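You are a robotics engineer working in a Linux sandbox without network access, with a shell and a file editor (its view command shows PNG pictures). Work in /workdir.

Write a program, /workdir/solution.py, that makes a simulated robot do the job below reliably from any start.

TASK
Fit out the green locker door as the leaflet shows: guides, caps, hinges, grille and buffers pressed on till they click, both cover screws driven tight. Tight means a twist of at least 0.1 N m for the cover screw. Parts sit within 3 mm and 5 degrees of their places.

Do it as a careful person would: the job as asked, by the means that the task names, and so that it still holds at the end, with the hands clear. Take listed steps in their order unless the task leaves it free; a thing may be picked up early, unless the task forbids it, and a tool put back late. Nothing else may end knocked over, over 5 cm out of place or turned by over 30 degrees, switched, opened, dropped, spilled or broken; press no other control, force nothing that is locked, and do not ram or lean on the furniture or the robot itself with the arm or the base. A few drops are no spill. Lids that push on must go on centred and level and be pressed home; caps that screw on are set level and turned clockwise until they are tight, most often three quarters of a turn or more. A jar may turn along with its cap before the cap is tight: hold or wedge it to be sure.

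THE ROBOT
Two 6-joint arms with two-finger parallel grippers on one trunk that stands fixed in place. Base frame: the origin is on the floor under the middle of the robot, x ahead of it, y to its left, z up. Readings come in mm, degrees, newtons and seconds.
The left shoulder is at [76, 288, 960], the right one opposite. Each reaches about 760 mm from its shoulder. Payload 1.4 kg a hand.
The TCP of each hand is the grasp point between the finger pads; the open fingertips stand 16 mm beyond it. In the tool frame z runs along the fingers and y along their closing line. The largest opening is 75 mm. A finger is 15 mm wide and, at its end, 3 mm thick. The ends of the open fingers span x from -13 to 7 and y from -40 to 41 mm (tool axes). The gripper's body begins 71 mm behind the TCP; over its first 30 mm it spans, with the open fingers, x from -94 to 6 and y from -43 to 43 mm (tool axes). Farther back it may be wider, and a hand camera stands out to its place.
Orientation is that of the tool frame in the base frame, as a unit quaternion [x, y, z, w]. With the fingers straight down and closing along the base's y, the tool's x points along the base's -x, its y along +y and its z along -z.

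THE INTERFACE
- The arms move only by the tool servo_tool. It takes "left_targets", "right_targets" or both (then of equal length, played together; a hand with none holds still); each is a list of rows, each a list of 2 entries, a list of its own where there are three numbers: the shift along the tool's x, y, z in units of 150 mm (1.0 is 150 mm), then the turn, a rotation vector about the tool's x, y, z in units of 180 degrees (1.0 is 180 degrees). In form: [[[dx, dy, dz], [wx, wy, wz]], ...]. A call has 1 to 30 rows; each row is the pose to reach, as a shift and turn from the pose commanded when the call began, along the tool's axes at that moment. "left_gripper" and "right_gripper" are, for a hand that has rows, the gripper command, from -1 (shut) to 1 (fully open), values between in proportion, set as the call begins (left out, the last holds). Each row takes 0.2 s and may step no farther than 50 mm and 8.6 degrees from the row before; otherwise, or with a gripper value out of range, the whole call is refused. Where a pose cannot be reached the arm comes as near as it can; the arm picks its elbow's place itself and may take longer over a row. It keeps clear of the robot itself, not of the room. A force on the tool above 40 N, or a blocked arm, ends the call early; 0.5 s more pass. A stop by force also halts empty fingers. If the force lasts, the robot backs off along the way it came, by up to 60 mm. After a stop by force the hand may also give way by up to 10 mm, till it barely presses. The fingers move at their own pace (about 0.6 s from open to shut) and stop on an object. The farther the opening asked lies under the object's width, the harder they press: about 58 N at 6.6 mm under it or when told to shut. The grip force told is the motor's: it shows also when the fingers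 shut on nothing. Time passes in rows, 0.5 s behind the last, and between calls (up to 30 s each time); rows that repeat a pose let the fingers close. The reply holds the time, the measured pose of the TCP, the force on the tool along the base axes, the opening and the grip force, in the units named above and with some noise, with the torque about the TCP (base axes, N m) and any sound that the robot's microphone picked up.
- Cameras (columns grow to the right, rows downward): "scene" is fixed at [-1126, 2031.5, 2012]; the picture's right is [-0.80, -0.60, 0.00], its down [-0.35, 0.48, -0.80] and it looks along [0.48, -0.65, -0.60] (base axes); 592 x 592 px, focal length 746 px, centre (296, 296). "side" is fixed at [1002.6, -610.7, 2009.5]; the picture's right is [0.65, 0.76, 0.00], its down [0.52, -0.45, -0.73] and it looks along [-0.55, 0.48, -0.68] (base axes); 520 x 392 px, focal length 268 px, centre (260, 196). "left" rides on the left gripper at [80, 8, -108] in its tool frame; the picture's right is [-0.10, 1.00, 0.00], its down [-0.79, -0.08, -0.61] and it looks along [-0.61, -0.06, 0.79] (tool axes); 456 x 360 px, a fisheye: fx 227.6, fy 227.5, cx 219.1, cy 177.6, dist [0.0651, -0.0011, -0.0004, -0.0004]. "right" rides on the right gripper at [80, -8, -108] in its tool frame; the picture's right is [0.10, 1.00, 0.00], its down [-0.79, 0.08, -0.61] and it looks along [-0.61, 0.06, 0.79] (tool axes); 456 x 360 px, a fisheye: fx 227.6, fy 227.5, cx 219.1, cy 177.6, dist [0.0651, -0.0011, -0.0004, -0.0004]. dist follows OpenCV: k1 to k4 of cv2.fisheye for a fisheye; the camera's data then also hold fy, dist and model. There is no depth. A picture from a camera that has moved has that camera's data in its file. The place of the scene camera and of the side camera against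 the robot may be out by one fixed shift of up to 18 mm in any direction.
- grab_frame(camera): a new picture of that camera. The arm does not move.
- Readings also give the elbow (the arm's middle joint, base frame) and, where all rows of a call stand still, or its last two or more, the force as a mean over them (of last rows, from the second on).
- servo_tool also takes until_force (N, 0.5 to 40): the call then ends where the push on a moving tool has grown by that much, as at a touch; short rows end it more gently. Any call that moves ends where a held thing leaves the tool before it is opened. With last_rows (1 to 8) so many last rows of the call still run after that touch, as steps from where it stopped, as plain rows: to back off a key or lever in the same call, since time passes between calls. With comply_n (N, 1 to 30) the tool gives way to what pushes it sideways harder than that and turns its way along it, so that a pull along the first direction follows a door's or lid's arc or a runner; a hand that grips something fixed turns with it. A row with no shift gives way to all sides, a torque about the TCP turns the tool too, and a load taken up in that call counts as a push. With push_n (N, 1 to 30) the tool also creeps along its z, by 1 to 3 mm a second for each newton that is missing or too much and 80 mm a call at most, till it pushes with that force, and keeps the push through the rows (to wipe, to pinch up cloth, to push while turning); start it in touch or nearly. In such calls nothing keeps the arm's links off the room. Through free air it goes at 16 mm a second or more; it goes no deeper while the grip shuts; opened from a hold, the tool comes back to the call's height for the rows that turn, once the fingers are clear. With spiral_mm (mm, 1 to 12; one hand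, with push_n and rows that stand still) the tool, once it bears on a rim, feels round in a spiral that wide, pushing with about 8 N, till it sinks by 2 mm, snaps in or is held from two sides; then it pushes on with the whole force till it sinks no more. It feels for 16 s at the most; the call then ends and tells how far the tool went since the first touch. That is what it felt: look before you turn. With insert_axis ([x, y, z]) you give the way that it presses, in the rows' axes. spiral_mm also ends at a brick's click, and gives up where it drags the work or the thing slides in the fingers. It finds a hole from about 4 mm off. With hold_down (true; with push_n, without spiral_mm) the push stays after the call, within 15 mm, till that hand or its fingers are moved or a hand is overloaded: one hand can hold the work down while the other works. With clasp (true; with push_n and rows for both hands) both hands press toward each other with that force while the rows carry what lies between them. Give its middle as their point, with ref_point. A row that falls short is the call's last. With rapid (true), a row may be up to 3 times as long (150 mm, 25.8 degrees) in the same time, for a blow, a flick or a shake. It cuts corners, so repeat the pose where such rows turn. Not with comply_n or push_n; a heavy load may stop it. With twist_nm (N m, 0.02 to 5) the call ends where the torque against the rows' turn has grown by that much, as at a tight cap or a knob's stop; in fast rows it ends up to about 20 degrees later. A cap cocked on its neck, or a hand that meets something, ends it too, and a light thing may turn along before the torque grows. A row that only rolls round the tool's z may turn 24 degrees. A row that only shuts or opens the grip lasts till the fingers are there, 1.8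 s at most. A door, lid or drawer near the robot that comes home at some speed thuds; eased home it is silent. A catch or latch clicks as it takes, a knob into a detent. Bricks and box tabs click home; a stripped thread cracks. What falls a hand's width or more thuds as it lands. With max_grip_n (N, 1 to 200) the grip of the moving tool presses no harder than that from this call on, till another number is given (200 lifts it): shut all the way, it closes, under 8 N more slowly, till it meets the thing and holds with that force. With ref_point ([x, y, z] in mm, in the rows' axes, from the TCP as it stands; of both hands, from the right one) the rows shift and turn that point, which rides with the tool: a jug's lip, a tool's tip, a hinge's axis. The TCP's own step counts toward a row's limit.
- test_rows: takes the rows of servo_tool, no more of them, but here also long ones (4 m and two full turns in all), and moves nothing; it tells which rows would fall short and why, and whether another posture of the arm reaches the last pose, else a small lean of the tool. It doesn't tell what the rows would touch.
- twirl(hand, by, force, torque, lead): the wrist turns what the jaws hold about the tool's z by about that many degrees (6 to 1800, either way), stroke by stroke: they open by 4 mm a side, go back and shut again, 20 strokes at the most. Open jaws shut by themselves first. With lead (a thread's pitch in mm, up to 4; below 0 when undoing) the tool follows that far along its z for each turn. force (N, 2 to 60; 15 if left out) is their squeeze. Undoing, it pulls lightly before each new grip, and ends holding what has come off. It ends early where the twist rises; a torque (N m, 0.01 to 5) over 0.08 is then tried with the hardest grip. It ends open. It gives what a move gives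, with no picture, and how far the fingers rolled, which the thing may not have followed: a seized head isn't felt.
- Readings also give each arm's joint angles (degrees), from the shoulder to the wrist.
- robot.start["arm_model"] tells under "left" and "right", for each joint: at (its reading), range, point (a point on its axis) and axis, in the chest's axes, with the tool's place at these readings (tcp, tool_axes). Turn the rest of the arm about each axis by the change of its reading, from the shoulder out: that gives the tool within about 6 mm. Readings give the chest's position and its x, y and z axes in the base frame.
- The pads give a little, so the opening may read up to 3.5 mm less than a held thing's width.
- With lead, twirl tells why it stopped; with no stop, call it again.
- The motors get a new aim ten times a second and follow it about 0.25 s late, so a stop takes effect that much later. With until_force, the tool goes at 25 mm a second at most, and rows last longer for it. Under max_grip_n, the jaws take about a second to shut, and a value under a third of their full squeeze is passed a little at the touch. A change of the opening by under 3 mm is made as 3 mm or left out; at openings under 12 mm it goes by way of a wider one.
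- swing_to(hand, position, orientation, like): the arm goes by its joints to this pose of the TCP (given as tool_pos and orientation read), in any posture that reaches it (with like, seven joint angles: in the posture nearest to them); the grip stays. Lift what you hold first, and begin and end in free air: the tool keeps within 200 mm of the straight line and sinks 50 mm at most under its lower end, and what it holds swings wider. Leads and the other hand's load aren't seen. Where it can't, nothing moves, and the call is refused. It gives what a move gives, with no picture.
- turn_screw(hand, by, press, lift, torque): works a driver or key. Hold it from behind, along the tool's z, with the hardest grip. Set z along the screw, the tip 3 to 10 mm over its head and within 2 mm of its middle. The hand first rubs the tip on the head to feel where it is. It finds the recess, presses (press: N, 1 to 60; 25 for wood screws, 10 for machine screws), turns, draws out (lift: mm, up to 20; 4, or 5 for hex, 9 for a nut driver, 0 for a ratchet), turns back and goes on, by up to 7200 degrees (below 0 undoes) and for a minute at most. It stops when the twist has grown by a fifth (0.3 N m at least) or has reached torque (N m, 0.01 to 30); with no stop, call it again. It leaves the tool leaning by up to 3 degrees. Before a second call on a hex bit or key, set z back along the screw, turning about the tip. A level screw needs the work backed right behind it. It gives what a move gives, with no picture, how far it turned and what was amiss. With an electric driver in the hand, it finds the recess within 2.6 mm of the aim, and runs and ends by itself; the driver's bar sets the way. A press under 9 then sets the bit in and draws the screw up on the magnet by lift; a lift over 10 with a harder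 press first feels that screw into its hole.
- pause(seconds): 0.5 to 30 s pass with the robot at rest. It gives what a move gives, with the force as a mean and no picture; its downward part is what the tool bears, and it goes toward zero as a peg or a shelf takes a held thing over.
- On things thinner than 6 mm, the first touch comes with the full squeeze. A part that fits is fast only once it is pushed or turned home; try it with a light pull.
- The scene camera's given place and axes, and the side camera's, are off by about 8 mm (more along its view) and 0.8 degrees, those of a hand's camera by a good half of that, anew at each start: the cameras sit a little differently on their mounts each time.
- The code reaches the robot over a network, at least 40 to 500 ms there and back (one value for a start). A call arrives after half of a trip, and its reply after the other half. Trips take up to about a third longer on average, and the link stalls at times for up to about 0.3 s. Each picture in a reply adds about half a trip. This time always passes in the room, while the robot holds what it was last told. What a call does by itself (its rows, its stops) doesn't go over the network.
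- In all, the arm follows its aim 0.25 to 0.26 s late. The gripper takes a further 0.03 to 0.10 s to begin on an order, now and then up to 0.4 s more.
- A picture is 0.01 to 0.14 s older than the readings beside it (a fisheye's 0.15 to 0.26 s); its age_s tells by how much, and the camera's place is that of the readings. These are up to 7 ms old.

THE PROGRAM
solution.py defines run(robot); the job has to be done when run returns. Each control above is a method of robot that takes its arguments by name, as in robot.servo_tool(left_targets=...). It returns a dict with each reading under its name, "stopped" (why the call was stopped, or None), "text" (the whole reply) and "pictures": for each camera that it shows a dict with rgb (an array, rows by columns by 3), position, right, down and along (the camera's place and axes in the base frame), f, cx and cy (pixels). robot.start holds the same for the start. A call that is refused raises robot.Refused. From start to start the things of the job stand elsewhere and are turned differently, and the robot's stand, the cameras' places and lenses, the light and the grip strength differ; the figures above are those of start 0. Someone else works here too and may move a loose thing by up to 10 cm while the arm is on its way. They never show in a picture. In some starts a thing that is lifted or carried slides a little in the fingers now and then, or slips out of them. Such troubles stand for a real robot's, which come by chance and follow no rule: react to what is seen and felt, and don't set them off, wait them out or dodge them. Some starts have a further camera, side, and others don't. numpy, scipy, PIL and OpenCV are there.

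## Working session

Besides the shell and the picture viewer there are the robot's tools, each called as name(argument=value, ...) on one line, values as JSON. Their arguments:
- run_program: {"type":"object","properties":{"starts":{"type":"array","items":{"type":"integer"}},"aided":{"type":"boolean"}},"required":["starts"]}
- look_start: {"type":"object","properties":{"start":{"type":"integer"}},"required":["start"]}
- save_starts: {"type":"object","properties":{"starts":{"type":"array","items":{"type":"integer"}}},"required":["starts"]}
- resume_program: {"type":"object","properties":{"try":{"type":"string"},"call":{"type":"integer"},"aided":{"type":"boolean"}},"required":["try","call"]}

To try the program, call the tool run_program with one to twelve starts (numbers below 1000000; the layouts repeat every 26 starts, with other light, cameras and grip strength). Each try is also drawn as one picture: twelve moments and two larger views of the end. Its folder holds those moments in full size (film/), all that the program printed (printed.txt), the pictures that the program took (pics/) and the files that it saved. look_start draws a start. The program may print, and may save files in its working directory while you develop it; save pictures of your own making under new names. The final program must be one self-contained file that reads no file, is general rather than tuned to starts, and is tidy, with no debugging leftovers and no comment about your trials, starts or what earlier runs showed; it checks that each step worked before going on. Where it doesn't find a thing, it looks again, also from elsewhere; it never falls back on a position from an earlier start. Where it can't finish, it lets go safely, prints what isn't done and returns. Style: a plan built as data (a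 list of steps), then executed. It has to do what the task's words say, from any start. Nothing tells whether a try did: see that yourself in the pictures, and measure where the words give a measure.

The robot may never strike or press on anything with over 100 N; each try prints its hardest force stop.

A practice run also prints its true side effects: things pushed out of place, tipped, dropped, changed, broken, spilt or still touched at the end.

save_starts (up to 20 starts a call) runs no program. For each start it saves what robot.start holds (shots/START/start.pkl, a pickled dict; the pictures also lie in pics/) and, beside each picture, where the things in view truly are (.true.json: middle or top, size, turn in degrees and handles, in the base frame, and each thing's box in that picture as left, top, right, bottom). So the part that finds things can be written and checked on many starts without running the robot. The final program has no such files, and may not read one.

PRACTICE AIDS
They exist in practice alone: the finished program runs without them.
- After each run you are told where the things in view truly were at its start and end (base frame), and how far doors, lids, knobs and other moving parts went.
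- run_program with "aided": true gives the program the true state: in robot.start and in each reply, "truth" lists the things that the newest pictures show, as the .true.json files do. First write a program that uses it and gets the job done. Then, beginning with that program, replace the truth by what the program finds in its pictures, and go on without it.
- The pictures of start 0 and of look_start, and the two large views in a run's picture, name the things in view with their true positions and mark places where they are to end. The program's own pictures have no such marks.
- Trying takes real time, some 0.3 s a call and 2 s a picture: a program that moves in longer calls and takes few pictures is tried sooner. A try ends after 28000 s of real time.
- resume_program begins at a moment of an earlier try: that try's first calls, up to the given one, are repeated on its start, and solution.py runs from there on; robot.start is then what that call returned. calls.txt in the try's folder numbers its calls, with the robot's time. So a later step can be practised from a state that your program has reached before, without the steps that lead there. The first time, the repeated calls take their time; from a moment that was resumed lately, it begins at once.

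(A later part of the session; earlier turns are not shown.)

```bash
cd /workdir; cat src/10_geometry.py src/20_models.py
```

```text
import functools
import itertools
from dataclasses import dataclass, field

import cv2
import numpy as np
from scipy.sparse.csgraph import connected_components
from scipy.spatial import ConvexHull
from scipy.spatial.transform import Rotation

HANDS = ("left", "right")
SIDE = {"left": 1, "right": -1}
X, Y, Z = np.eye(3)


# ---------------------------------------------------------------- geometry

def unit(v):
    v = np.asarray(v, float)
    return v / (np.linalg.norm(v, axis=-1, keepdims=True) + 1e-12)


def rot(vector):
    """Rotation matrix of a rotation vector in degrees."""
    return cv2.Rodrigues(np.radians(np.asarray(vector, float)))[0]


def rotvec(matrix):
    """Rotation vector in degrees of a rotation matrix or pose."""
    m = np.asarray(matrix)[:3, :3]
    skew = np.array([m[2, 1] - m[1, 2], m[0, 2] - m[2, 0], m[1, 0] - m[0, 1]]) / 2
    sine, cosine = np.linalg.norm(skew), (np.trace(m) - 1) / 2
    if cosine > -0.99:
        return unit(skew) * np.degrees(np.arctan2(sine, cosine))
    axis = np.linalg.eigh(m + m.T)[1][:, 2]
    return axis * (1 if axis @ skew >= 0 else -1) * np.degrees(np.arctan2(sine, cosine))


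def frame(place=(0, 0, 0), turn=(0, 0, 0)):
    """Pose from a position and a rotation (a vector in degrees, or a matrix)."""
    pose = np.eye(4)
    pose[:3, :3] = turn if np.ndim(turn) == 2 else rot(turn)
    pose[:3, 3] = place
    return pose


def inverse(pose):
    return frame(-pose[:3, :3].T @ pose[:3, 3], pose[:3, :3].T)


def carry(pose, points):
    return np.asarray(points, float) @ pose[:3, :3].T + pose[:3, 3]


def shifted(pose, shift):
    return frame(pose[:3, 3] + shift, pose[:3, :3])


def nudged(pose, step, about=None):
    """The pose shifted by step[:3] and turned by step[3:] about a point, in the outer axes."""
    about = pose[:3, 3] if about is None else about
    turn = rot(step[3:6])
    return frame(turn @ (pose[:3, 3] - about) + about + step[:3], turn @ pose[:3, :3])


def offset(pose, origin):
    """The step that nudges origin into pose."""
    return np.r_[pose[:3, 3] - origin[:3, 3], rotvec(pose[:3, :3] @ origin[:3, :3].T)]


def blend(a, b, share):
    return nudged(a, offset(b, a) * share)


def lever(arm, axes=np.eye(3)):
    """How a step along and about these axes nudges a pose that lies at the end of this arm."""
    return np.block([[axes, np.radians(np.cross(axes.T, arm)).T], [np.zeros((3, 3)), axes]])


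def angle_between(a, b):
    return np.degrees(np.arccos(np.clip(unit(a) @ unit(b), -1, 1)))


def turn_onto(a, b):
    """The smallest rotation that takes direction a to direction b."""
    axis = np.cross(a, b)
    if np.linalg.norm(axis) < 1e-9:
        axis = np.cross(a, X if abs(unit(a)[0]) < 0.9 else Y)
    return rot(unit(axis) * angle_between(a, b))


def least_squares(residuals, prior, start=None, knee=2.0, rounds=6):
    """Robust Gauss-Newton fit with a zero-mean prior (spreads or a covariance). Gives the solution and the data's information."""
    pull = np.linalg.inv(prior) if np.ndim(prior) == 2 else np.diag(np.asarray(prior, float) ** -2)
    x = np.zeros(len(pull)) if start is None else np.array(start, float)
    for turn in range(rounds):
        r = residuals(x)
        if turn % 3 == 0:
            slopes = np.stack([(residuals(x + step) - r) / 0.02 for step in np.eye(len(x)) * 0.02], 1)
        weight = 1 / (1 + (r / (knee * max(1, 3 - turn))) ** 2)
        information = slopes.T @ (slopes * weight[:, None])
        x -= np.linalg.solve(information + pull, slopes.T @ (weight * r) + pull @ x)
    return x, information


# ---------------------------------------------------------------- solid models

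class Solid:
    """A convex solid of one paint, less some convex holes."""

    def __init__(self, points, paint=None, holes=()):
        points = np.asarray(points, float)
        hull = ConvexHull(points)
        self.corners = points[hull.vertices]
        _, first, face = np.unique(np.round(hull.equations, 3) + 0.0, axis=0, return_index=True, return_inverse=True)
        self.normals, self.reach = hull.equations[first, :3], -hull.equations[first, 3]
        self.paint, self.holes = paint, list(holes)
        face = face.ravel()
        self.edges = np.array([points[np.delete(hull.simplices[i], k)]
                               for i, beside in enumerate(hull.neighbors) for k, j in enumerate(beside)
                               if i < j and face[i] != face[j]])

    def edge_points(self, spacing):
        points = [self.corners]
        for a, b in self.edges:
            count = int(np.linalg.norm(b - a) // spacing)
            points.append(np.linspace(a, b, count + 2)[1:-1])
        return np.concatenate(points)

    def distance(self, points):
        """Signed distance of the points from the solid; an underestimate off its edges."""
        return (points @ self.normals.T - self.reach).max(-1)


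def box(xs, ys, zs, paint=None, holes=(), bevel=0.0):
    """A box between these bounds; its upright edges may be rounded."""
    xs, ys = sorted(xs), sorted(ys)
    plan = [(xs[i] + (1 - 2 * i) * bevel * a, ys[j] + (1 - 2 * j) * bevel * b)
            for i in (0, 1) for j in (0, 1) for a, b in ((0, 1), (0.134, 0.5), (0.5, 0.134), (1, 0))]
    return Solid([(x, y, z) for x, y in set(plan) for z in zs], paint, holes)


def peg(centre, profile, paint=None, holes=(), axis=2, sides=16):
    """A turned solid through the (radius, height) pairs of its profile."""
    angles = (np.arange(sides) + 0.5) * 2 * np.pi / sides
    grow = 2 / (1 + np.cos(np.pi / sides))
    points = np.array([(centre[0] + grow * r * np.cos(a), centre[1] + grow * r * np.sin(a), h)
                       for r, h in profile for a in angles])
    return Solid(np.roll(points, axis + 1, 1), paint, holes)


def rod(centre, radius, heights, paint=None, holes=(), axis=2, sides=16):
    return peg(centre, [(radius, h) for h in heights], paint, holes, axis, sides)


def span(half):
    return -half, half


class Model:
    """A rigid body of solids, with numbered faces for drawing."""

    def __init__(self, *solids):
        self.solids = solids
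        faces, self.paints, self.groups, self.normals, self.labels = {}, [], [], [], {}
        for solid in solids:
            for piece in [solid] + solid.holes:
                sign, paint = 1 if piece is solid else -1, piece.paint or solid.paint
                smooth = connected_components(piece.normals @ piece.normals.T > np.cos(np.radians(33)))[1]
                base, labels = len(self.paints), []
                for normal, reach, patch in zip(sign * piece.normals, sign * piece.reach, smooth):
                    key = (paint, *np.round(normal, 2) + 0.0, round(reach, 1))
                    if key not in faces:
                        faces[key] = len(self.paints)
                        self.paints.append(paint)
                        self.groups.append((base, patch))
                        self.normals.append(normal)
                    labels.append(faces[key])
                self.labels[id(solid), id(piece)] = np.array(labels)
        self.groups = np.unique(self.groups, axis=0, return_inverse=True)[1].ravel()
        self.normals = np.array(self.normals)
        outlines = [solid.edge_points(30) for solid in solids]
        self.outline = np.concatenate(outlines)
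        self.starts = np.cumsum([0] + [len(points) for points in outlines[:-1]])
        self.corners = np.concatenate([solid.corners for solid in solids])
        self.low, self.high = self.corners.min(0), self.corners.max(0)
        self.middle, self.radius = (self.low + self.high) / 2, np.linalg.norm(self.high - self.low) / 2

    def distance(self, points):
        return np.min([solid.distance(points) for solid in self.solids], 0)

    def skin(self):
        """Points along the edges, at most a few millimetres apart."""
        points = np.concatenate([solid.edge_points(4) for solid in self.solids])
        return points[np.unique(np.round(points / 2), axis=0, return_index=True)[1]]


# ---------------------------------------------------------------- the kit and the hand
# All measures are in mm. The kit's frame lies on the board under the middle of the door, with x toward
# the hinges and z up. A part's frame lies at its foot and is parallel to the kit's when it is fitted.

BOTH = (1, -1)
TABLE = -12.0
FLOOR = 2.8
LOCK = -55.0


def dot(centre, radius, height):
    return rod(centre, radius, (height - 0.3, height + 1), "black", sides=12)


def stud(centre, radius, height, paint="pin", foot=1.0):
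    return peg(centre, [(radius, foot), (radius, height - 1.6), (radius - 1, height)], paint, sides=12)


def collar(x, y, length, width):
    inside = box((x - length + 1.9, x + length - 1.9), (y - width + 1.9, y + width - 1.9), (FLOOR, 12))
    return box((x - length, x + length), (y - width, y + width), (1, 7.6), "green", [inside])


def door_side(s):
    notch = box((LOCK - 15 * s - 7, LOCK - 15 * s + 7), (160 * s, 180 * s), (14, 30))
    return [box((109.8 * s, 108.3 * s), span(169.6), (0, 19.5), "green"),
            box(span(109.8), (169.6 * s, 168.1 * s), (0, 19.5), "green", [notch]),
            rod((LOCK, 68 * s), 6, (1, 31.6), "pin"),
            peg((LOCK, 68 * s), [(6, 31.6), (4.8, 34)], "steel", [dot((LOCK, 68 * s), 3, 34)]),
            collar(LOCK - 15 * s, 135 * s, 15.4, 10.4),
            stud((LOCK + 15 * s, 40 * s), 2.5, 15), stud((-92, 103 * s), 3, 13), stud((22, 141.8 * s), 3.1, 17.4),
            stud((75.7, 92 * s), 2.8, 11.4), stud((75.7, 124 * s), 2.8, 11.4)]


def board_side(s):
    return [box((-120, -111), (146 * s, 171 * s), (0, 7.5), "brown"),
            box((-120, -87), (171 * s, 180 * s), (0, 7.5), "brown"),
            box((86, 114), (171 * s, 180 * s), (0, 7.5), "brown"),
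            box((5 + 55 * s - 4.3, 5 + 55 * s + 4.3), (334, 406), (0, 12), "brown"),
            rod((-148.3, -246.5 + 25 * s), 7.7, (0, 11), "brown", [rod((-148.3, -246.5 + 25 * s), 3.2, (1, 30), sides=12)])]


DOOR = Model(box(span(109.8), span(169.6), (0, FLOOR), "green"), collar(76, 0, 20.4, 42.4),
             box((63.6, 88.4), span(33.8), (1, FLOOR + 0.3), "black"), *door_side(1), *door_side(-1))
BOARD = Model(box((-199.7, 140), span(428.5), (TABLE, 0), "wood"), *board_side(1), *board_side(-1),
              box((-82, -48), (208, 242), (0, 6.5), "brown", [rod((-65, 225), 8.5, (0.2, 30))]),
              box((-196, -182), (326, 422), (0, 0.3), "paper"))

SHAPES = {
    "lock case": Model(box(span(25), span(50), (0, 10), "steel", bevel=3.5, holes=[
        dot((15, 40), 3, 10), dot((-15, -40), 3, 10), rod((0, 0), 8, (-1, 11), "shade"),
        rod((0, 22), 8.2, (-1, 11), "shade"), box(span(4.6), (22, 40.8), (-1, 11), "shade"),
        box(span(20), (-34, -18), (2, 11))])),
    "barrel": Model(rod((0, 0), 7.6, (0, 25.4), "brass"), box(span(4), (0, 18.5), (0, 25.4), "brass"),
                    rod((0, 0), 5.5, (20, 25.7), "steel"), box(span(0.5), span(4), (20, 25.9), "black")),
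    "follower": Model(rod((0, 0), 7.5, (0, 10.5), "brass"), box(span(21), span(7), (10.5, 13.5), "brass", bevel=5),
                      box(span(4), span(4), (13.5, 27.5), "slate"),
                      *[stud((15 * s, 0), 2.5, 24.5, "brass", 13.5) for s in BOTH]),
    "dead bolt": Model(box(span(19), span(7), (0, 12), "slate"), box((2.6, 15.5), span(5), (12, 24), "slate")),
    "rod guide": Model(Solid([(a * (13 - c), b * (7.8 - c), z) for a in BOTH for b in BOTH
                              for c, z in ((1.2, 0), (0, 1.2), (0, 25.6))],
                             "white", [box(span(5.6), span(20), (14.6, 40))])),
    "latch rod": Model(rod((0, 0), 7.2, (0, 4), "steel", [rod((0, 0), 2.9, (-1, 6), "shade", sides=12)]),
                       Solid([(s * x, y, z) for s in BOTH for x, y in ((5, 4), (5, 171), (2, 177.6)) for z in (0, 4)],
                             "steel")),
    "lock cover": Model(box(span(28), span(76.5), (0, 33), "green", [
        box(span(26), span(90), (-1, 27)), *[rod((0, 68 * s), 3.7, (20, 40), "shade", sides=12) for s in BOTH]])),
    "cover screw": Model(peg((0, 0), [(2, 0), (3, 1), (3, 14)], "steel", sides=12),
                         peg((0, 0), [(5.5, 14), (5.5, 17), (4.5, 18)], "steel")),
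    "grille": Model(box(span(17.8), span(39.8), (0, 16.2), "cream", bevel=1.5, holes=[
        box((x - 1.35, x + 1.35), span(33.3), (1, 30), "black") for x in (-10.2, -3.4, 3.4, 10.2)])),
    "hinge": Model(box((-10.5, 16), span(26), (0, 2.5), "steel", [dot((0, 16 * s), 3, 2.5) for s in BOTH], bevel=2),
                   box((13.3, 16), span(26), (0, 19.5), "steel"), rod((19.5, 14.5), 6.3, span(26), "steel", axis=1),
                   rod((19.5, 14.5), 3, span(29), "slate", axis=1, sides=12)),
    "stiffener": Model(box(span(20), span(154), (0, 1.8), "steel",
                           [rod((0, 142 * s), 3.5, (-1, 5), "shade", sides=12) for s in BOTH]),
                       box(span(12.8), span(126.5), (1.8, 15.7), "steel",
                           [box(span(11.4), span(200), (2.1, 14.3), "shade")])),
    "push cap": Model(peg((0, 0), [(8, 0), (8, 15.8), (5, 18.8)], "rubber", [rod((0, 0), 3.4, (-1, 12), "black", sides=12)])),
    "buffer": Model(peg((0, 0), [(7, 0), (7, 19.8), (5, 22)], "red", [rod((0, 0), 3.4, (-1, 12), "black", sides=12)])),
    "screwdriver": Model(peg((0, 0), [(10, -83), (13.5, -78), (13.5, -14), (9, -8)], "amber", axis=0),
                         peg((0, 0), [(9, -8), (12.5, 0), (12.5, 11), (8, 16)], "amber", axis=0),
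                         rod((0, 0), 3, (16, 84), "steel", axis=0, sides=12)),
}

TIP = 14.7
FINGER_SECTIONS = [(TIP, -5.5, 0.0, 2.4, 2.4), (-11.2, -29.3, 0.6, 6.9, 4.0), (-29.5, -46.5, 1.8, 14.3, 6.0),
                   (-52.5, -60.0, 3.2, 23.6, 20.0), (-61.8, -60.0, 3.2, 23.6, 23.6)]


def finger(s, rack):
    """A finger at no opening, from its sections (z, back, inside, outside at the front and at the back)."""
    cuts = [[(x, s * y, z) for x, y in ((6.3, inner), (6.3, outer), (back, inner), (back, rear))]
            for z, back, inner, outer, rear in FINGER_SECTIONS]
    solids = [Solid(a + b, "hand") for a, b in itertools.pairwise(cuts)]
    if rack:
        solids += [box((-60, 6.3), (3.2 * s, 23.5 * s), (-67.9, -61.8), "hand"),
                   box((-14, 6.3), (-34.9 * s, 5 * s), (-67.9, -63.2), "hand")]
    return Model(*solids)


def palm(s):
    return Model(box((-88, -4), (-38 * s, 45 * s), (-80, -68.5), "hand"), box((-80, 5), span(25), (-80, -77), "hand"),
                 rod((-44, 0), 27, (-150, -80), "hand"))


GRIPPERS = {hand: (palm(side), finger(1, side == 1), finger(-1, side == -1)) for hand, side in SIDE.items()}


def gripper_bodies(hand, pose, gap):
    return [(model, pose @ frame((0, s * gap / 2, 0))) for model, s in zip(GRIPPERS[hand], (0, 1, -1))]
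```

```bash
cd /workdir; cat src/30_vision.py src/40_kinematics.py
```

```text
# ---------------------------------------------------------------- pictures

TILE, RIM, SLOTS = 8, 2, 12


class Lens:
    """A fisheye lens, with tables of its rays."""

    def __init__(self, picture):
        self.focal = np.array([picture["f"], picture["fy"]])
        self.centre = np.array([picture["cx"], picture["cy"]])
        self.bend = np.array(picture["dist"])
        self.size = np.array(picture["rgb"].shape[1::-1])
        self.tables = {}

    def stretch(self, angle):
        square = angle * angle
        return 1 + square * (self.bend[0] + square * (self.bend[1] + square * (self.bend[2] + square * self.bend[3])))

    def project(self, points):
        side = np.hypot(points[..., 0], points[..., 1]) + 1e-9
        angle = np.minimum(np.arctan2(side, points[..., 2]), 1.75)
        return self.centre + self.focal * points[..., :2] * (angle * self.stretch(angle) / side)[..., None]

    def rays(self, pixels):
        plane = (pixels - self.centre) / self.focal
        radius = angle = np.hypot(plane[..., 0], plane[..., 1]) + 1e-9
        for _ in range(8):
            angle = radius / self.stretch(angle)
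        return np.concatenate([plane * (np.sin(angle) / radius)[..., None], np.cos(angle)[..., None]], -1)

    def table(self, scale, fine):
        """Rays of fine x fine samples in each pixel of the picture shrunk by scale, with a rim around it."""
        if (scale, fine) not in self.tables:
            cols, rows = np.meshgrid(*[np.arange((n // scale + 2 * RIM) * fine) for n in self.size])
            stagger = (np.stack([rows % 2, 1 - cols % 2], -1) - 0.5) * 0.5 * (fine > 1)
            pixels = ((np.stack([cols, rows], -1) + 0.5 + stagger) / fine - RIM) * scale - 0.5
            self.tables[scale, fine] = np.moveaxis(self.rays(pixels), -1, 0).astype(np.float32).copy()
        return self.tables[scale, fine]


@functools.lru_cache
def blur_matrices(fine, blur):
    """Weights that take a tile's samples, and the borders between them, to its pixels."""
    places = (np.arange((TILE + 2 * RIM) * fine) + 0.5) / fine - RIM - 0.5
    weights = [np.exp(-0.5 * ((np.arange(TILE)[:, None] - at) / blur) ** 2) for at in (places, places[:-1] + 0.5 / fine)]
    return [(w / w.sum(1, keepdims=True)).astype(np.float32) for w in weights]


@dataclass
class Marks:
    """Edges of a body found in a picture: each point shows at this distance along its direction."""
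    points: np.ndarray
    directions: np.ndarray
    distances: np.ndarray
    spreads: np.ndarray

    def errors(self, lens, body_in_camera):
        pixels = lens.project(carry(body_in_camera, self.points))
        return ((pixels * self.directions).sum(1) - self.distances) / self.spreads


NO_MARKS = Marks(np.zeros((0, 3)), np.zeros((0, 2)), np.zeros(0), np.zeros(0))


class Drawing:
    """Bodies, as (model, pose in the camera's frame), ray-cast into a window of a picture."""

    def __init__(self, lens, bodies, window=None, scale=1, fine=1):
        self.lens, self.bodies, self.scale, self.fine = lens, bodies, scale, fine
        size = lens.size // scale
        low, high = (np.zeros(2), size) if window is None else np.asarray(window) / scale
        low, high = np.clip(low, 0, size - TILE), np.clip(high, TILE, size)
        self.tiles = np.clip(np.ceil((high - low) / TILE), 1, size // TILE).astype(int)
        self.low = np.clip((low + high - self.tiles * TILE) // 2, 0, size - self.tiles * TILE).astype(int)
        (u0, v0), (u1, v1) = self.low * fine, (self.low + self.tiles * TILE + 2 * RIM) * fine
        self.rays = lens.table(scale, fine)[:, v0:v1, u0:u1]
        self.nearness = np.full(self.rays.shape[1:], 1e-5, np.float32)
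        self.label = np.zeros(self.rays.shape[1:], np.int32)
        owners, groups, self.paints = [[-1]], [[0]], ["void"]
        for index, (model, pose) in enumerate(bodies):
            first = len(self.paints)
            if self.cast(model, pose, first):
                owners.append(np.full(len(model.paints), index))
                groups.append(model.groups + first)
                self.paints += model.paints
        self.owner, self.group = np.concatenate(owners), np.concatenate(groups)

    def cast(self, model, pose, first):
        pixels = self.lens.project(carry(pose, model.outline))
        samples = ((pixels + 0.5) / self.scale + RIM - self.low) * self.fine
        limit = self.label.shape[::-1]
        lows = np.clip(np.minimum.reduceat(samples, model.starts) - 2 * self.fine, 0, limit).astype(int)
        highs = np.clip(np.maximum.reduceat(samples, model.starts) + 2 * self.fine + 1, 0, limit).astype(int)
        shown = np.flatnonzero((highs > lows).all(1))
        eye = -pose[:3, :3].T @ pose[:3, 3]

        def crossing(piece, rays):
            """Inverse distances at which the rays enter and leave the piece's planes."""
            gaps = piece.reach - piece.normals @ eye
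            slopes = (piece.normals @ pose[:3, :3].T / np.where(gaps == 0, 1e-6, gaps)[:, None]).astype(np.float32)
            return slopes[gaps < 0] @ rays, slopes[gaps >= 0] @ rays, gaps < 0

        for index in shown:
            solid = model.solids[index]
            area = np.s_[lows[index, 1]:highs[index, 1], lows[index, 0]:highs[index, 0]]
            rays = self.rays[(slice(None), *area)].reshape(3, -1)
            enter, leave, front = crossing(solid, rays)
            if not front.any():
                continue
            near, far = enter.min(0), np.maximum(leave.max(0), self.nearness[area].ravel())
            hit = np.flatnonzero(near > far)
            near, far = near[hit], far[hit]
            label = model.labels[id(solid), id(solid)][front][enter[:, hit].argmin(0)]
            bores = [(hole, *crossing(hole, rays[:, hit])) for hole in solid.holes]
            for hole, enter, leave, front in bores + bores[-2::-1]:
                out = leave.max(0)
                inside = np.flatnonzero((near > out) & (near < enter.min(0, initial=np.inf)))
                near[inside] = out[inside]
                label[inside] = model.labels[id(solid), id(hole)][~front][leave[:, inside].argmax(0)]
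            keep = near > far
            where = np.divmod(hit[keep], highs[index, 0] - lows[index, 0])
            self.nearness[area][where], self.label[area][where] = near[keep], label[keep] + first
        return len(shown) > 0

    def cut(self, array, chosen, shrink=(0, 0)):
        """The chosen tiles of an array of samples, with their rims."""
        side, step = (TILE + 2 * RIM) * self.fine, TILE * self.fine
        windows = np.lib.stride_tricks.sliding_window_view(array, (side - shrink[0], side - shrink[1]), (0, 1))
        return windows[chosen[0] * step, chosen[1] * step]

    def borders(self, members):
        """Where edges of these bodies run between neighbouring samples, across and down, and how near they are."""
        owner, group = self.owner[self.label], self.group[self.label]
        wanted = np.zeros(len(self.bodies) + 1, bool)
        wanted[list(members)] = True
        slack = 1 + 4 * self.scale / self.fine / self.lens.focal[0]
        found = []
        for a, b in ((np.s_[:, :-1], np.s_[:, 1:]), (np.s_[:-1], np.s_[1:])):
            first, second = self.nearness[a], self.nearness[b]
            on_top = np.where(owner[a] > owner[b], first * slack > second, first > second * slack)
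            mine = (group[a] != group[b]) & wanted[np.where(on_top, owner[a], owner[b])]
            found.append(mine * np.maximum(first, second))
        return found

    def paint(self, image, chosen, blur, loose=0.7):
        """Fit a colour to each face in each chosen tile. Gives what the edge finder and the scores need."""
        labels = self.cut(self.label, chosen)
        count = len(labels)
        present = np.flatnonzero(np.bincount(labels.ravel()))
        rank = np.zeros(present[-1] + 1, int)
        rank[present] = np.arange(len(present))
        keys = rank[labels] + len(present) * np.arange(count)[:, None, None]
        shares = np.bincount(keys.ravel(), minlength=count * len(present)).reshape(count, -1)
        slots = min(SLOTS, (shares > 0).sum(1).max())
        order = np.argsort(-shares, 1)
        slot = np.minimum(np.argsort(order, 1), slots - 1).ravel()[keys]
        faces = order[:, :slots]
        soften = blur_matrices(self.fine, blur)[0]
        masks = (slot[:, None] == np.arange(slots)[:, None, None]).astype(np.float32)
        cover = (soften @ masks @ soften.T).reshape(count, slots, -1)
        windows = np.lib.stride_tricks.sliding_window_view(image, (TILE, TILE), (0, 1))
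        seen = windows[self.low[1] + chosen[0] * TILE, self.low[0] + chosen[1] * TILE].reshape(count, 3, -1).swapaxes(1, 2)
        gram, sums = cover @ cover.swapaxes(1, 2), cover @ seen
        total = np.bincount((faces[:, :, None] * len(present) + faces[:, None]).ravel(), gram.ravel(), len(present) ** 2)
        total = total.reshape(len(present), -1) + 1e-3 * np.eye(len(present))
        for family, pull in ((self.group[present], 0.8), (np.array(self.paints)[present], 0.3)):
            same = family[:, None] == family
            total += pull * (np.eye(len(present)) - same / same.sum(1))
        pooled = np.zeros((len(present), 3))
        np.add.at(pooled, faces, sums)
        typical = np.linalg.solve(total, pooled)
        solver = np.linalg.inv(gram + loose * np.eye(slots)).astype(np.float32)
        colours = solver @ (sums + loose * typical[faces]).astype(np.float32)
        return slot, present[faces], cover, solver, colours, seen - cover.swapaxes(1, 2) @ colours

    def marks(self, image, members, blur=0.75, most=400):
        """Where the edges of these bodies really lie, as points in the frame of the first of them."""
        across, down = self.borders(members)
        rim, step = RIM * self.fine, TILE * self.fine
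        inner = np.s_[rim:rim + self.tiles[1] * step, rim:rim + self.tiles[0] * step]
        near = np.maximum(across[inner], down[inner])
        rows, cols = np.nonzero(near)
        tile = rows // step * self.tiles[0] + cols // step
        counts = np.bincount(tile, minlength=self.tiles.prod())
        picked = np.flatnonzero(counts >= 3 * self.fine)
        if not len(picked):
            return NO_MARKS
        picked = picked[np.argsort(-counts[picked] * (1 + picked * 0.618 % 1), kind="stable")[:most]]
        chosen = np.divmod(picked, self.tiles[0])
        spots = self.rays[:, rows + rim, cols + rim] / near[rows, cols]
        spots = np.stack([np.bincount(tile, axis, len(counts))[picked] for axis in spots], 1) / counts[picked, None]

        slot, _, cover, solver, colours, error = self.paint(image, chosen, blur)
        drawn = np.moveaxis(colours[np.arange(len(picked))[:, None, None], slot], -1, 1)
        soften, between = blur_matrices(self.fine, blur)
        slopes = np.stack([soften @ (np.diff(drawn, axis=3) * (self.cut(across, chosen, (0, 1)) > 0)[:, None]) @ between.T,
                           between @ (np.diff(drawn, axis=2) * (self.cut(down, chosen, (1, 0)) > 0)[:, None]) @ soften.T], 1)
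        slopes = -self.fine * slopes.reshape(len(picked), 6, -1)
        free = slopes - (slopes @ cover.swapaxes(1, 2)) @ solver @ cover
        slopes, free = slopes.reshape(len(picked), 2, -1), free.reshape(len(picked), 2, -1)
        error = error.swapaxes(1, 2).reshape(len(picked), -1)
        strength, directions = np.linalg.eigh((slopes @ free.swapaxes(1, 2)).astype(float))
        strength = np.maximum(strength, 1e-3)
        directions = directions.swapaxes(1, 2)
        shifts = (directions @ (slopes @ error[..., None]))[..., 0] / strength
        noise = np.maximum((error ** 2).sum(1) - (strength * shifts ** 2).sum(1), 0) / error.shape[1] + 3
        spreads = np.sqrt(8 * noise[:, None] / np.maximum(strength - 0.08 * strength[:, 1:], 1e-3) + 0.15 ** 2)
        tiles, ways = np.nonzero(spreads < 1.0)
        directions, spots = directions[tiles, ways], spots[tiles]
        distances = (self.lens.project(spots) * directions).sum(1) + self.scale * np.clip(1.2 * shifts[tiles, ways], -2.5, 2.5)
        return Marks(carry(inverse(self.bodies[members[0]][1]), spots), directions, distances, self.scale * spreads[tiles, ways])


# ---------------------------------------------------------------- arm kinematics

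JOINT_POINTS = np.array([[60, 0, 0], [80, 0, 0], [80, 0, 264], [325, 0, 324], [325, 0, 250], [325, 0, 250.0]])
JOINT_AXES = np.array([Z, Y, Y, Y, X, Z])
JOINT_LOW = np.array([-148, -88, -88, -178, -88, -118.0])
JOINT_HIGH = np.array([148, 118, 85, -2, 88, 118.0])
UPPER_ARM, FOREARM, WRIST = 264.0, np.hypot(245, 60), 74.0
DOWN = np.diag([-1.0, 1, -1])


def shoulder(hand):
    return np.array([0, 300.0 * SIDE[hand], 960])


def joint_angles(hand, reading):
    """The six joint angles of the model, from the seven that are read."""
    q, s = reading[f"{hand}_joint angles"], SIDE[hand]
    return np.array([-s * q[0], q[1], q[3] - 90, q[4] - 90, s * (q[5] - 90), s * q[6]])


def forward(hand, joints):
    """The tool's pose in the base frame, with a point on each joint's axis and its direction."""
    pose, points, axes = frame(shoulder(hand)), [], []
    for point, axis, angle in zip(JOINT_POINTS, JOINT_AXES, joints):
        points.append(carry(pose, point))
        axes.append(pose[:3, :3] @ axis)
        turn = rot(axis * angle)
        pose = pose @ frame(point - turn @ point, turn)
    return pose @ frame((281, 0, 83.7), DOWN), np.array(points), np.array(axes)


def solve(hand, poses, zero=0.0):
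    """Joint angles for one or many tool poses, and how far inside the arm's range they lie (below 0: outside)."""
    turn = poses[..., :3, :3] @ DOWN
    wrist = poses[..., :3, 3] + poses[..., :3, :3] @ [-44, 0, -166.3] - shoulder(hand) - 60 * X
    heading = np.arctan2(wrist[..., 1], wrist[..., 0])
    c, s = np.cos(heading)[..., None], np.sin(heading)[..., None]
    ahead, aside = c * turn[..., 0, :] + s * turn[..., 1, :], c * turn[..., 1, :] - s * turn[..., 0, :]
    pitch = np.arctan2(ahead[..., 2], turn[..., 2, 2])
    out = np.hypot(wrist[..., 0], wrist[..., 1]) - 20 + WRIST * np.sin(pitch)
    up = wrist[..., 2] + WRIST * np.cos(pitch)
    cosine = (out ** 2 + up ** 2 - UPPER_ARM ** 2 - FOREARM ** 2) / (2 * UPPER_ARM * FOREARM)
    bend = np.arccos(np.clip(cosine, -1, 1))
    lift = np.arctan2(out, up) - np.arctan2(FOREARM * np.sin(bend), UPPER_ARM + FOREARM * np.cos(bend))
    elbow = bend - np.arctan2(245, 60)
    joints = np.degrees(np.stack([heading, lift, elbow, pitch - lift - elbow, np.arcsin(np.clip(-aside[..., 2], -1, 1)),
                                  np.arctan2(aside[..., 0], aside[..., 1])], -1)) - zero
    stretch = (UPPER_ARM + FOREARM - np.hypot(out, up)) / 2
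    return joints, np.minimum(np.minimum(joints - JOINT_LOW, JOINT_HIGH - joints).min(-1), stretch)


def jacobian(tool, points, axes):
    return np.r_[np.radians(np.cross(axes, tool[:3, 3] - points)).T, axes.T]


def gravity_torques(tool, points, axes):
    """Rough torques (N m) of the arm's own weight at its joints."""
    masses = ((points[2], 1.2, 1), ((points[2] + points[3]) / 2, 1.0, 2), (points[3], 0.5, 2), (points[4], 0.5, 3),
              (carry(tool, (-44, 0, -110)), 1.0, 5))
    return sum(9.81e-3 * mass * (np.cross(place - points, -Z) * axes).sum(1) * (np.arange(6) <= link)
               for place, mass, link in masses)


def leaning(yaw, pitch):
    """The tool's orientation when it points down but for a lean by pitch toward the heading yaw."""
    return rot(yaw * Z) @ rot(-pitch * Y) @ DOWN
```

```bash
cd /workdir; cat src/50_arm.py src/60_bench.py
```

```text
# ---------------------------------------------------------------- the arms

FRICTION = np.array([0.04, 0.25, 0.08, 0.45, 0.38, 0.5])
BACKLASH = np.array([0.16, 0.05, 0.03, 0.04, 0.08, 0.08])
STICKINESS = np.array([0.3, 0.6, 0.3, 2.5, 2.5, 0.8])
JOINT_SCATTER = np.array([0.1, 0.05, 0.05, 0.08, 0.12, 0.12])
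POSE_SCATTER = np.diag([0.4, 0.4, 0.4, 0.1, 0.1, 0.1]) ** 2
ERROR_SPREADS = np.r_[1, 1.5, 1.5, 3, 2, 2.5, 2, 2, 3, 0.5, 0.7, 0.4, 15, 15, 15, 0.6, 1, 2, 0.04, 0.1, 0.3, 1, [0.4] * 6]
WIDEST = 75.0


class Arm:
    """An arm with its hand. It learns from the hand's pictures where it truly stands in the kit's frame."""

    def __init__(self, robot, hand):
        self.robot, self.hand = robot, hand
        self.base = np.eye(4)
        self.errors, self.doubt = np.zeros(len(ERROR_SPREADS)), np.diag(ERROR_SPREADS ** 2)
        self.sightings = []
        self.drag, self.slack, self.residue = np.zeros(6), np.zeros(6), np.zeros(6)
        self.joints = joint_angles(hand, robot.start)
        self.read(robot.start)
        picture = robot.start["pictures"][hand]
        self.lens = Lens(picture)
        self.mount = inverse(self.read_pose) @ camera_pose(picture)
        self.load = None

    def read(self, reply):
        self.reply = reply
        self.gap = reply[f"{self.hand}_finger_gap"]
        self.force = np.array(reply[f"{self.hand}_contact_force"])
        self.read_pose = frame(reply[f"{self.hand}_tool_pos"],
                               Rotation.from_quat(reply[f"{self.hand}_orientation"]).as_matrix())
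        joints = joint_angles(self.hand, reply)
        tool, points, axes = forward(self.hand, joints)
        slopes = jacobian(tool, points, axes)[:3]
        joints += slopes.T @ np.linalg.solve(slopes @ slopes.T + 0.5 * np.eye(3), self.read_pose[:3, 3] - tool[:3, 3])
        self.slack = np.clip(self.slack - (joints - self.joints), -BACKLASH, BACKLASH)
        self.residue = self.residue * np.exp(-np.abs(joints - self.joints).max() / 60)
        self.joints = joints

    def predict(self, joints, slack):
        """The true pose of the hand at these joint readings, and its slopes by the errors of the arm."""
        zero, mount, base, sag, play = np.split(self.errors, (6, 12, 18, 22))
        torques = gravity_torques(*forward(self.hand, joints))
        tool, points, axes = forward(self.hand, joints + zero + np.r_[0, sag, 0] * torques + (1 + play) * slack)
        stand = nudged(self.base, base, carry(self.base, shoulder(self.hand)))
        pose = stand @ tool @ frame(mount[:3], mount[3:])
        slopes = jacobian(pose, carry(stand, points), axes @ stand[:3, :3].T)
        return pose, np.c_[slopes, lever(np.zeros(3), pose[:3, :3]), lever(pose[:3, 3] - carry(stand, shoulder(self.hand))),
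                           (slopes * torques)[:, 1:5], slopes * slack]

    @property
    def pose(self):
        return nudged(self.predict(self.joints, self.slack)[0], self.residue)

    def uncertainty(self):
        slopes = self.predict(self.joints, self.slack)[1]
        return slopes @ self.doubt @ slopes.T + scatter(slopes)

    def learn(self, pose, information):
        """Take in a pose of the hand that a picture gave, with what the picture alone says about it."""
        slopes = self.predict(self.joints, self.slack)[1]
        weight = np.linalg.inv(np.eye(6) + information @ scatter(slopes)) @ information
        pull = np.linalg.solve(self.uncertainty(), offset(pose, self.pose))
        measured = nudged(pose, np.linalg.solve(information + 1e-2 * np.eye(6), pull))
        self.sightings = self.sightings[:16] + self.sightings[16:][-30:] + [(self.joints, self.slack, measured, weight)]
        for _ in range(3 if len(self.sightings) < 4 else 1):
            total, push = np.diag(ERROR_SPREADS ** -2.0), -self.errors / ERROR_SPREADS ** 2
            for joints, slack, seen, trust in self.sightings:
                expected, slopes = self.predict(joints, slack)
                miss = offset(seen, expected)
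                trust = trust / (1 + miss @ trust @ miss / 40 * (len(self.sightings) >= 4))
                total, push = total + slopes.T @ trust @ slopes, push + slopes.T @ trust @ miss
            self.doubt = np.linalg.inv(total)
            self.errors = self.errors + self.doubt @ push
        expected, slopes = self.predict(self.joints, self.slack)
        loose = JOINT_SCATTER ** 2 * (slopes[:, :6].T @ np.linalg.solve(scatter(slopes), offset(pose, expected)))
        self.slack = np.clip(self.slack + loose, -BACKLASH, BACKLASH)
        self.residue = offset(pose, self.predict(self.joints, self.slack)[0])

    def reach(self, poses):
        """Joint readings for these true poses, roughly, and how far inside the arm's range they lie."""
        zero, mount, base, sag, _ = np.split(self.errors, (6, 12, 18, 22))
        stand = nudged(self.base, base, carry(self.base, shoulder(self.hand)))
        return solve(self.hand, inverse(stand) @ poses @ inverse(frame(mount[:3], mount[3:])),
                     zero + np.r_[0, sag, 0] * [0, 13, 6.5, 0.5, 0, 0])

    def joints_for(self, pose):
        """The joint readings that bring the hand from where it is to this true pose."""
        aim = pose
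        for _ in range(2):
            joints = self.reach(aim)[0]
            aim = nudged(aim, offset(pose, nudged(self.predict(joints, self.slack)[0], self.residue)))
        joints = self.reach(aim)[0]
        slack = np.clip(self.slack - (joints - self.joints) * 2, -BACKLASH, BACKLASH)
        return joints - (slack - self.slack) * (1 + self.errors[22:])

    def call(self, rows, opening=None, **options):
        if opening is not None:
            options[f"{self.hand}_gripper"] = float(np.clip(2 * opening / WIDEST - 1, -1, 1))
        rows = [[(row[:3, 3] / 150).tolist(), (rotvec(row) / 180).tolist()] for row in rows]
        self.read(self.robot.servo_tool(**{f"{self.hand}_targets": rows}, **options))
        trace(self, rows, options)  #DBG
        return self.reply

    def follow(self, path, still=1, **options):
        """Go through these joint readings, one to a row, leading each joint by its friction. False if stopped."""
        for first in range(0, len(path), 24):
            aim, last, rows = forward(self.hand, self.joints + FRICTION * self.drag)[0], self.joints, [np.eye(4)]
            for joints in path[first:first + 24]:
                self.drag, last = np.clip(self.drag + (joints - last) / 0.08, -1, 1), joints
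                rows.append(inverse(aim) @ forward(self.hand, joints + FRICTION * self.drag)[0])
            steps = [blend(a, b, k / n) for a, b in itertools.pairwise(rows)
                     for n in [rows_between(a, b, 49, 8.4)] for k in range(1, n + 1)]
            steps += steps[-1:] * still * (first + 24 >= len(path))
            if self.call(steps[:30], **options)["stopped"]:
                return False
        return True

    def glide(self, pose, speed=60, **options):
        """Go along a straight line to a true pose, at about this many mm a second."""
        start = self.pose
        shares = eased(rows_between(start, pose, speed / 5, min(5, speed / 15)))
        return self.follow([self.joints_for(blend(start, pose, share)) for share in shares], **options)

    def swing(self, joints, **options):
        """Go by the joints to these readings."""
        poses = [forward(self.hand, self.joints + (joints - self.joints) * share)[0] for share in np.linspace(0, 1, 9)]
        rows = max(rows_between(a, b, 38 / 8, 6.5 / 8) for a, b in itertools.pairwise(poses))
        return self.follow([self.joints + (joints - self.joints) * share for share in eased(rows)], **options)

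    def creep(self, aim, shift=(0, 0, 0), span=40):
        """Take one small step: on by this shift, and part of the way to the aim that the last step missed.

        The sticky wrist joints are spared, unless a miss in heading matters for a load of this span."""
        weights = np.r_[1, 1, 1, 0.7, 0.7, np.radians(span)]
        slopes = self.predict(self.joints, self.slack)[1][:, :6] * weights[:, None]
        step = 0.7 * np.linalg.solve(slopes.T @ slopes + np.diag(STICKINESS ** 2), slopes.T @ (weights * offset(aim, self.pose)))
        step += self.reach(shifted(aim, shift))[0] - self.reach(aim)[0]
        step -= (np.clip(self.slack - 2 * step, -BACKLASH, BACKLASH) - self.slack) * (1 + self.errors[22:])
        self.drag = np.clip(self.drag + step / FRICTION, -1, 1)
        row = inverse(forward(self.hand, self.joints)[0]) @ forward(self.hand, self.joints + step)[0]
        count = rows_between(np.eye(4), row, 6, 3)
        return not self.call([blend(np.eye(4), row, (k + 1) / count) for k in range(count)])["stopped"]

    def wait(self, rows=1, **options):
        return self.call([np.eye(4)] * rows, **options)


def scatter(slopes):
    return POSE_SCATTER + slopes[:, :6] * JOINT_SCATTER ** 2 @ slopes[:, :6].T


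def rows_between(a, b, shift, turn):
    step = offset(b, a)
    return max(1, int(np.ceil(max(np.linalg.norm(step[:3]) / shift, np.linalg.norm(step[3:]) / turn))))


def eased(rows):
    """Shares of a way, row by row, with no step longer than one of so many even ones; it starts and ends softly."""
    steps = np.r_[[0.5] * (rows > 2), np.ones(rows - (rows > 1)), [0.5, 0.15] if rows > 1 else []]
    return np.cumsum(steps) / steps.sum()


def camera_pose(picture):
    left, _, right = np.linalg.svd(np.array([picture["right"], picture["down"], picture["along"]]).T)
    return frame(picture["position"], left @ right)


# ---------------------------------------------------------------- what the cameras see

CLEAR_OF_HAND = ((0, 0), (456, 280))


@dataclass(eq=False)
class Part:
    kind: str
    pose: np.ndarray
    fitted: bool = False

    @property
    def model(self):
        return SHAPES[self.kind]

    @property
    def middle(self):
        return carry(self.pose, self.model.middle)


class View:
    """A picture from a hand, with the pose and the opening of that hand."""

    def __init__(self, arm, picture):
        self.arm, self.lens, self.pose, self.gap = arm, arm.lens, arm.pose, arm.gap
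        self.images = {1: picture["rgb"].astype(np.float32)}

    def image(self, scale):
        if scale not in self.images:
            self.images[scale] = cv2.resize(self.images[1], None, fx=1 / scale, fy=1 / scale, interpolation=cv2.INTER_AREA)
        return self.images[scale]

    @property
    def camera(self):
        return self.pose @ self.arm.mount

    def draw(self, bodies, window, scale=1, fine=2):
        """A drawing of these bodies, and after them the hand."""
        eye = inverse(self.camera)
        bodies = bodies + gripper_bodies(self.arm.hand, self.pose, self.gap)
        return Drawing(self.lens, [(model, eye @ pose) for model, pose in bodies], window, scale, fine)

    def window(self, model, pose, margin=8):
        pixels = self.lens.project(carry(inverse(self.camera) @ pose, model.outline))
        return pixels.min(0) - margin, pixels.max(0) + margin


def fit_mount(arm, views):
    """Find how the camera sits on its hand, from the fingers in its pictures."""
    given, step = nudged(arm.mount, np.array([0, 0, 0, 0, 0.5, 0])), np.zeros(6)
    for scale in (8, 4, 4, 2, 2, 1, 1):
        arm.mount = nudged(given, step)
        found = [(view.draw([], CLEAR_OF_HAND, scale).marks(view.image(scale), [1, 2]), frame((0, view.gap / 2, 0)))
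                 for view in views]
        step, _ = least_squares(lambda x: np.concatenate(
            [marks.errors(arm.lens, inverse(nudged(given, x)) @ pose) for marks, pose in found]) / (1 + len(views)),
            [5, 4, 5, 0.3, 0.3, 0.3], step)
    arm.mount = nudged(given, step)


def fit_view(view, landmarks, others, prior, scales):
    """Move the view's pose till the landmarks lie where the picture shows them. Gives the information and the share that agree."""
    guess, step = view.pose, np.zeros(6)
    for scale in scales:
        marks = view.draw(landmarks + others, CLEAR_OF_HAND, scale).marks(view.image(scale), range(len(landmarks)))

        def errors(x):
            return marks.errors(view.lens, inverse(nudged(guess, x) @ view.arm.mount) @ landmarks[0][1]) / 3

        step, information = least_squares(errors, prior, step, knee=0.8)
        view.pose = nudged(guess, step)
    return information, np.sum(np.abs(errors(step)) < 0.6) / (len(marks.spreads) + 10)


def fit_body(model, guess, views, others, prior, scales, extra=None):
    """The pose near the guess at which the views show a body; others(view) lists what else is there."""
    middle, step = carry(guess, model.middle), np.zeros(6)
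    for scale in scales:
        pose, found = nudged(guess, step, middle), []
        for view in views:
            drawing = view.draw([(model, pose)] + others(view), view.window(model, pose, 4 + 2 * scale), scale)
            found.append((view.lens, inverse(view.camera), drawing.marks(view.image(scale), [0])))

        def errors(x):
            moved = nudged(guess, x, middle)
            return np.concatenate([marks.errors(lens, eye @ moved) / 2 for lens, eye, marks in found]
                                  + [extra(moved) if extra else []])

        step, information = least_squares(errors, prior, step, knee=1.2, rounds=3)
    return nudged(guess, step, middle), information


def find_kit(picture, lens, camera):
    """The pose of the kit in the base frame at which the door best covers the green in a hand's picture."""
    red, green, blue = np.moveaxis(cv2.blur(picture.astype(np.float32), (3, 3)) + 8, -1, 0)
    mask = np.clip((green / np.maximum(red, blue) - 1.06) * 20, -1, 1)
    mask[picture.max(2) < 45] = 0
    mask[CLEAR_OF_HAND[1][1]:] = 0
    cell, best = 6, (0, None)
    grid = np.moveaxis(np.mgrid[150:950:cell, -600:600:cell], 0, -1)
    around = np.moveaxis(np.mgrid[-40:41, -40:41], 0, -1) * cell
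    for height in range(660, 860, 12):
        pixels = lens.project(carry(inverse(camera), np.dstack([grid, np.full(grid.shape[:2], height + 10)])))
        plan = cv2.remap(mask, pixels.astype(np.float32), None, cv2.INTER_LINEAR)
        for yaw in range(-32, 33, 4):
            outside = (np.abs(around @ rot(yaw * Z)[:2, :2]) - DOOR.high[:2]).max(-1)
            scores = cv2.filter2D(plan, -1, np.where(outside < 0, np.where(outside > -30, 1, 0.3), -1.0 * (outside < 24)))
            spot = np.unravel_index(scores.argmax(), scores.shape)
            if scores[spot] > best[0]:
                best = scores[spot], frame((*grid[spot], height), yaw * Z)
    return best[1] if best[0] > 500 else None
```

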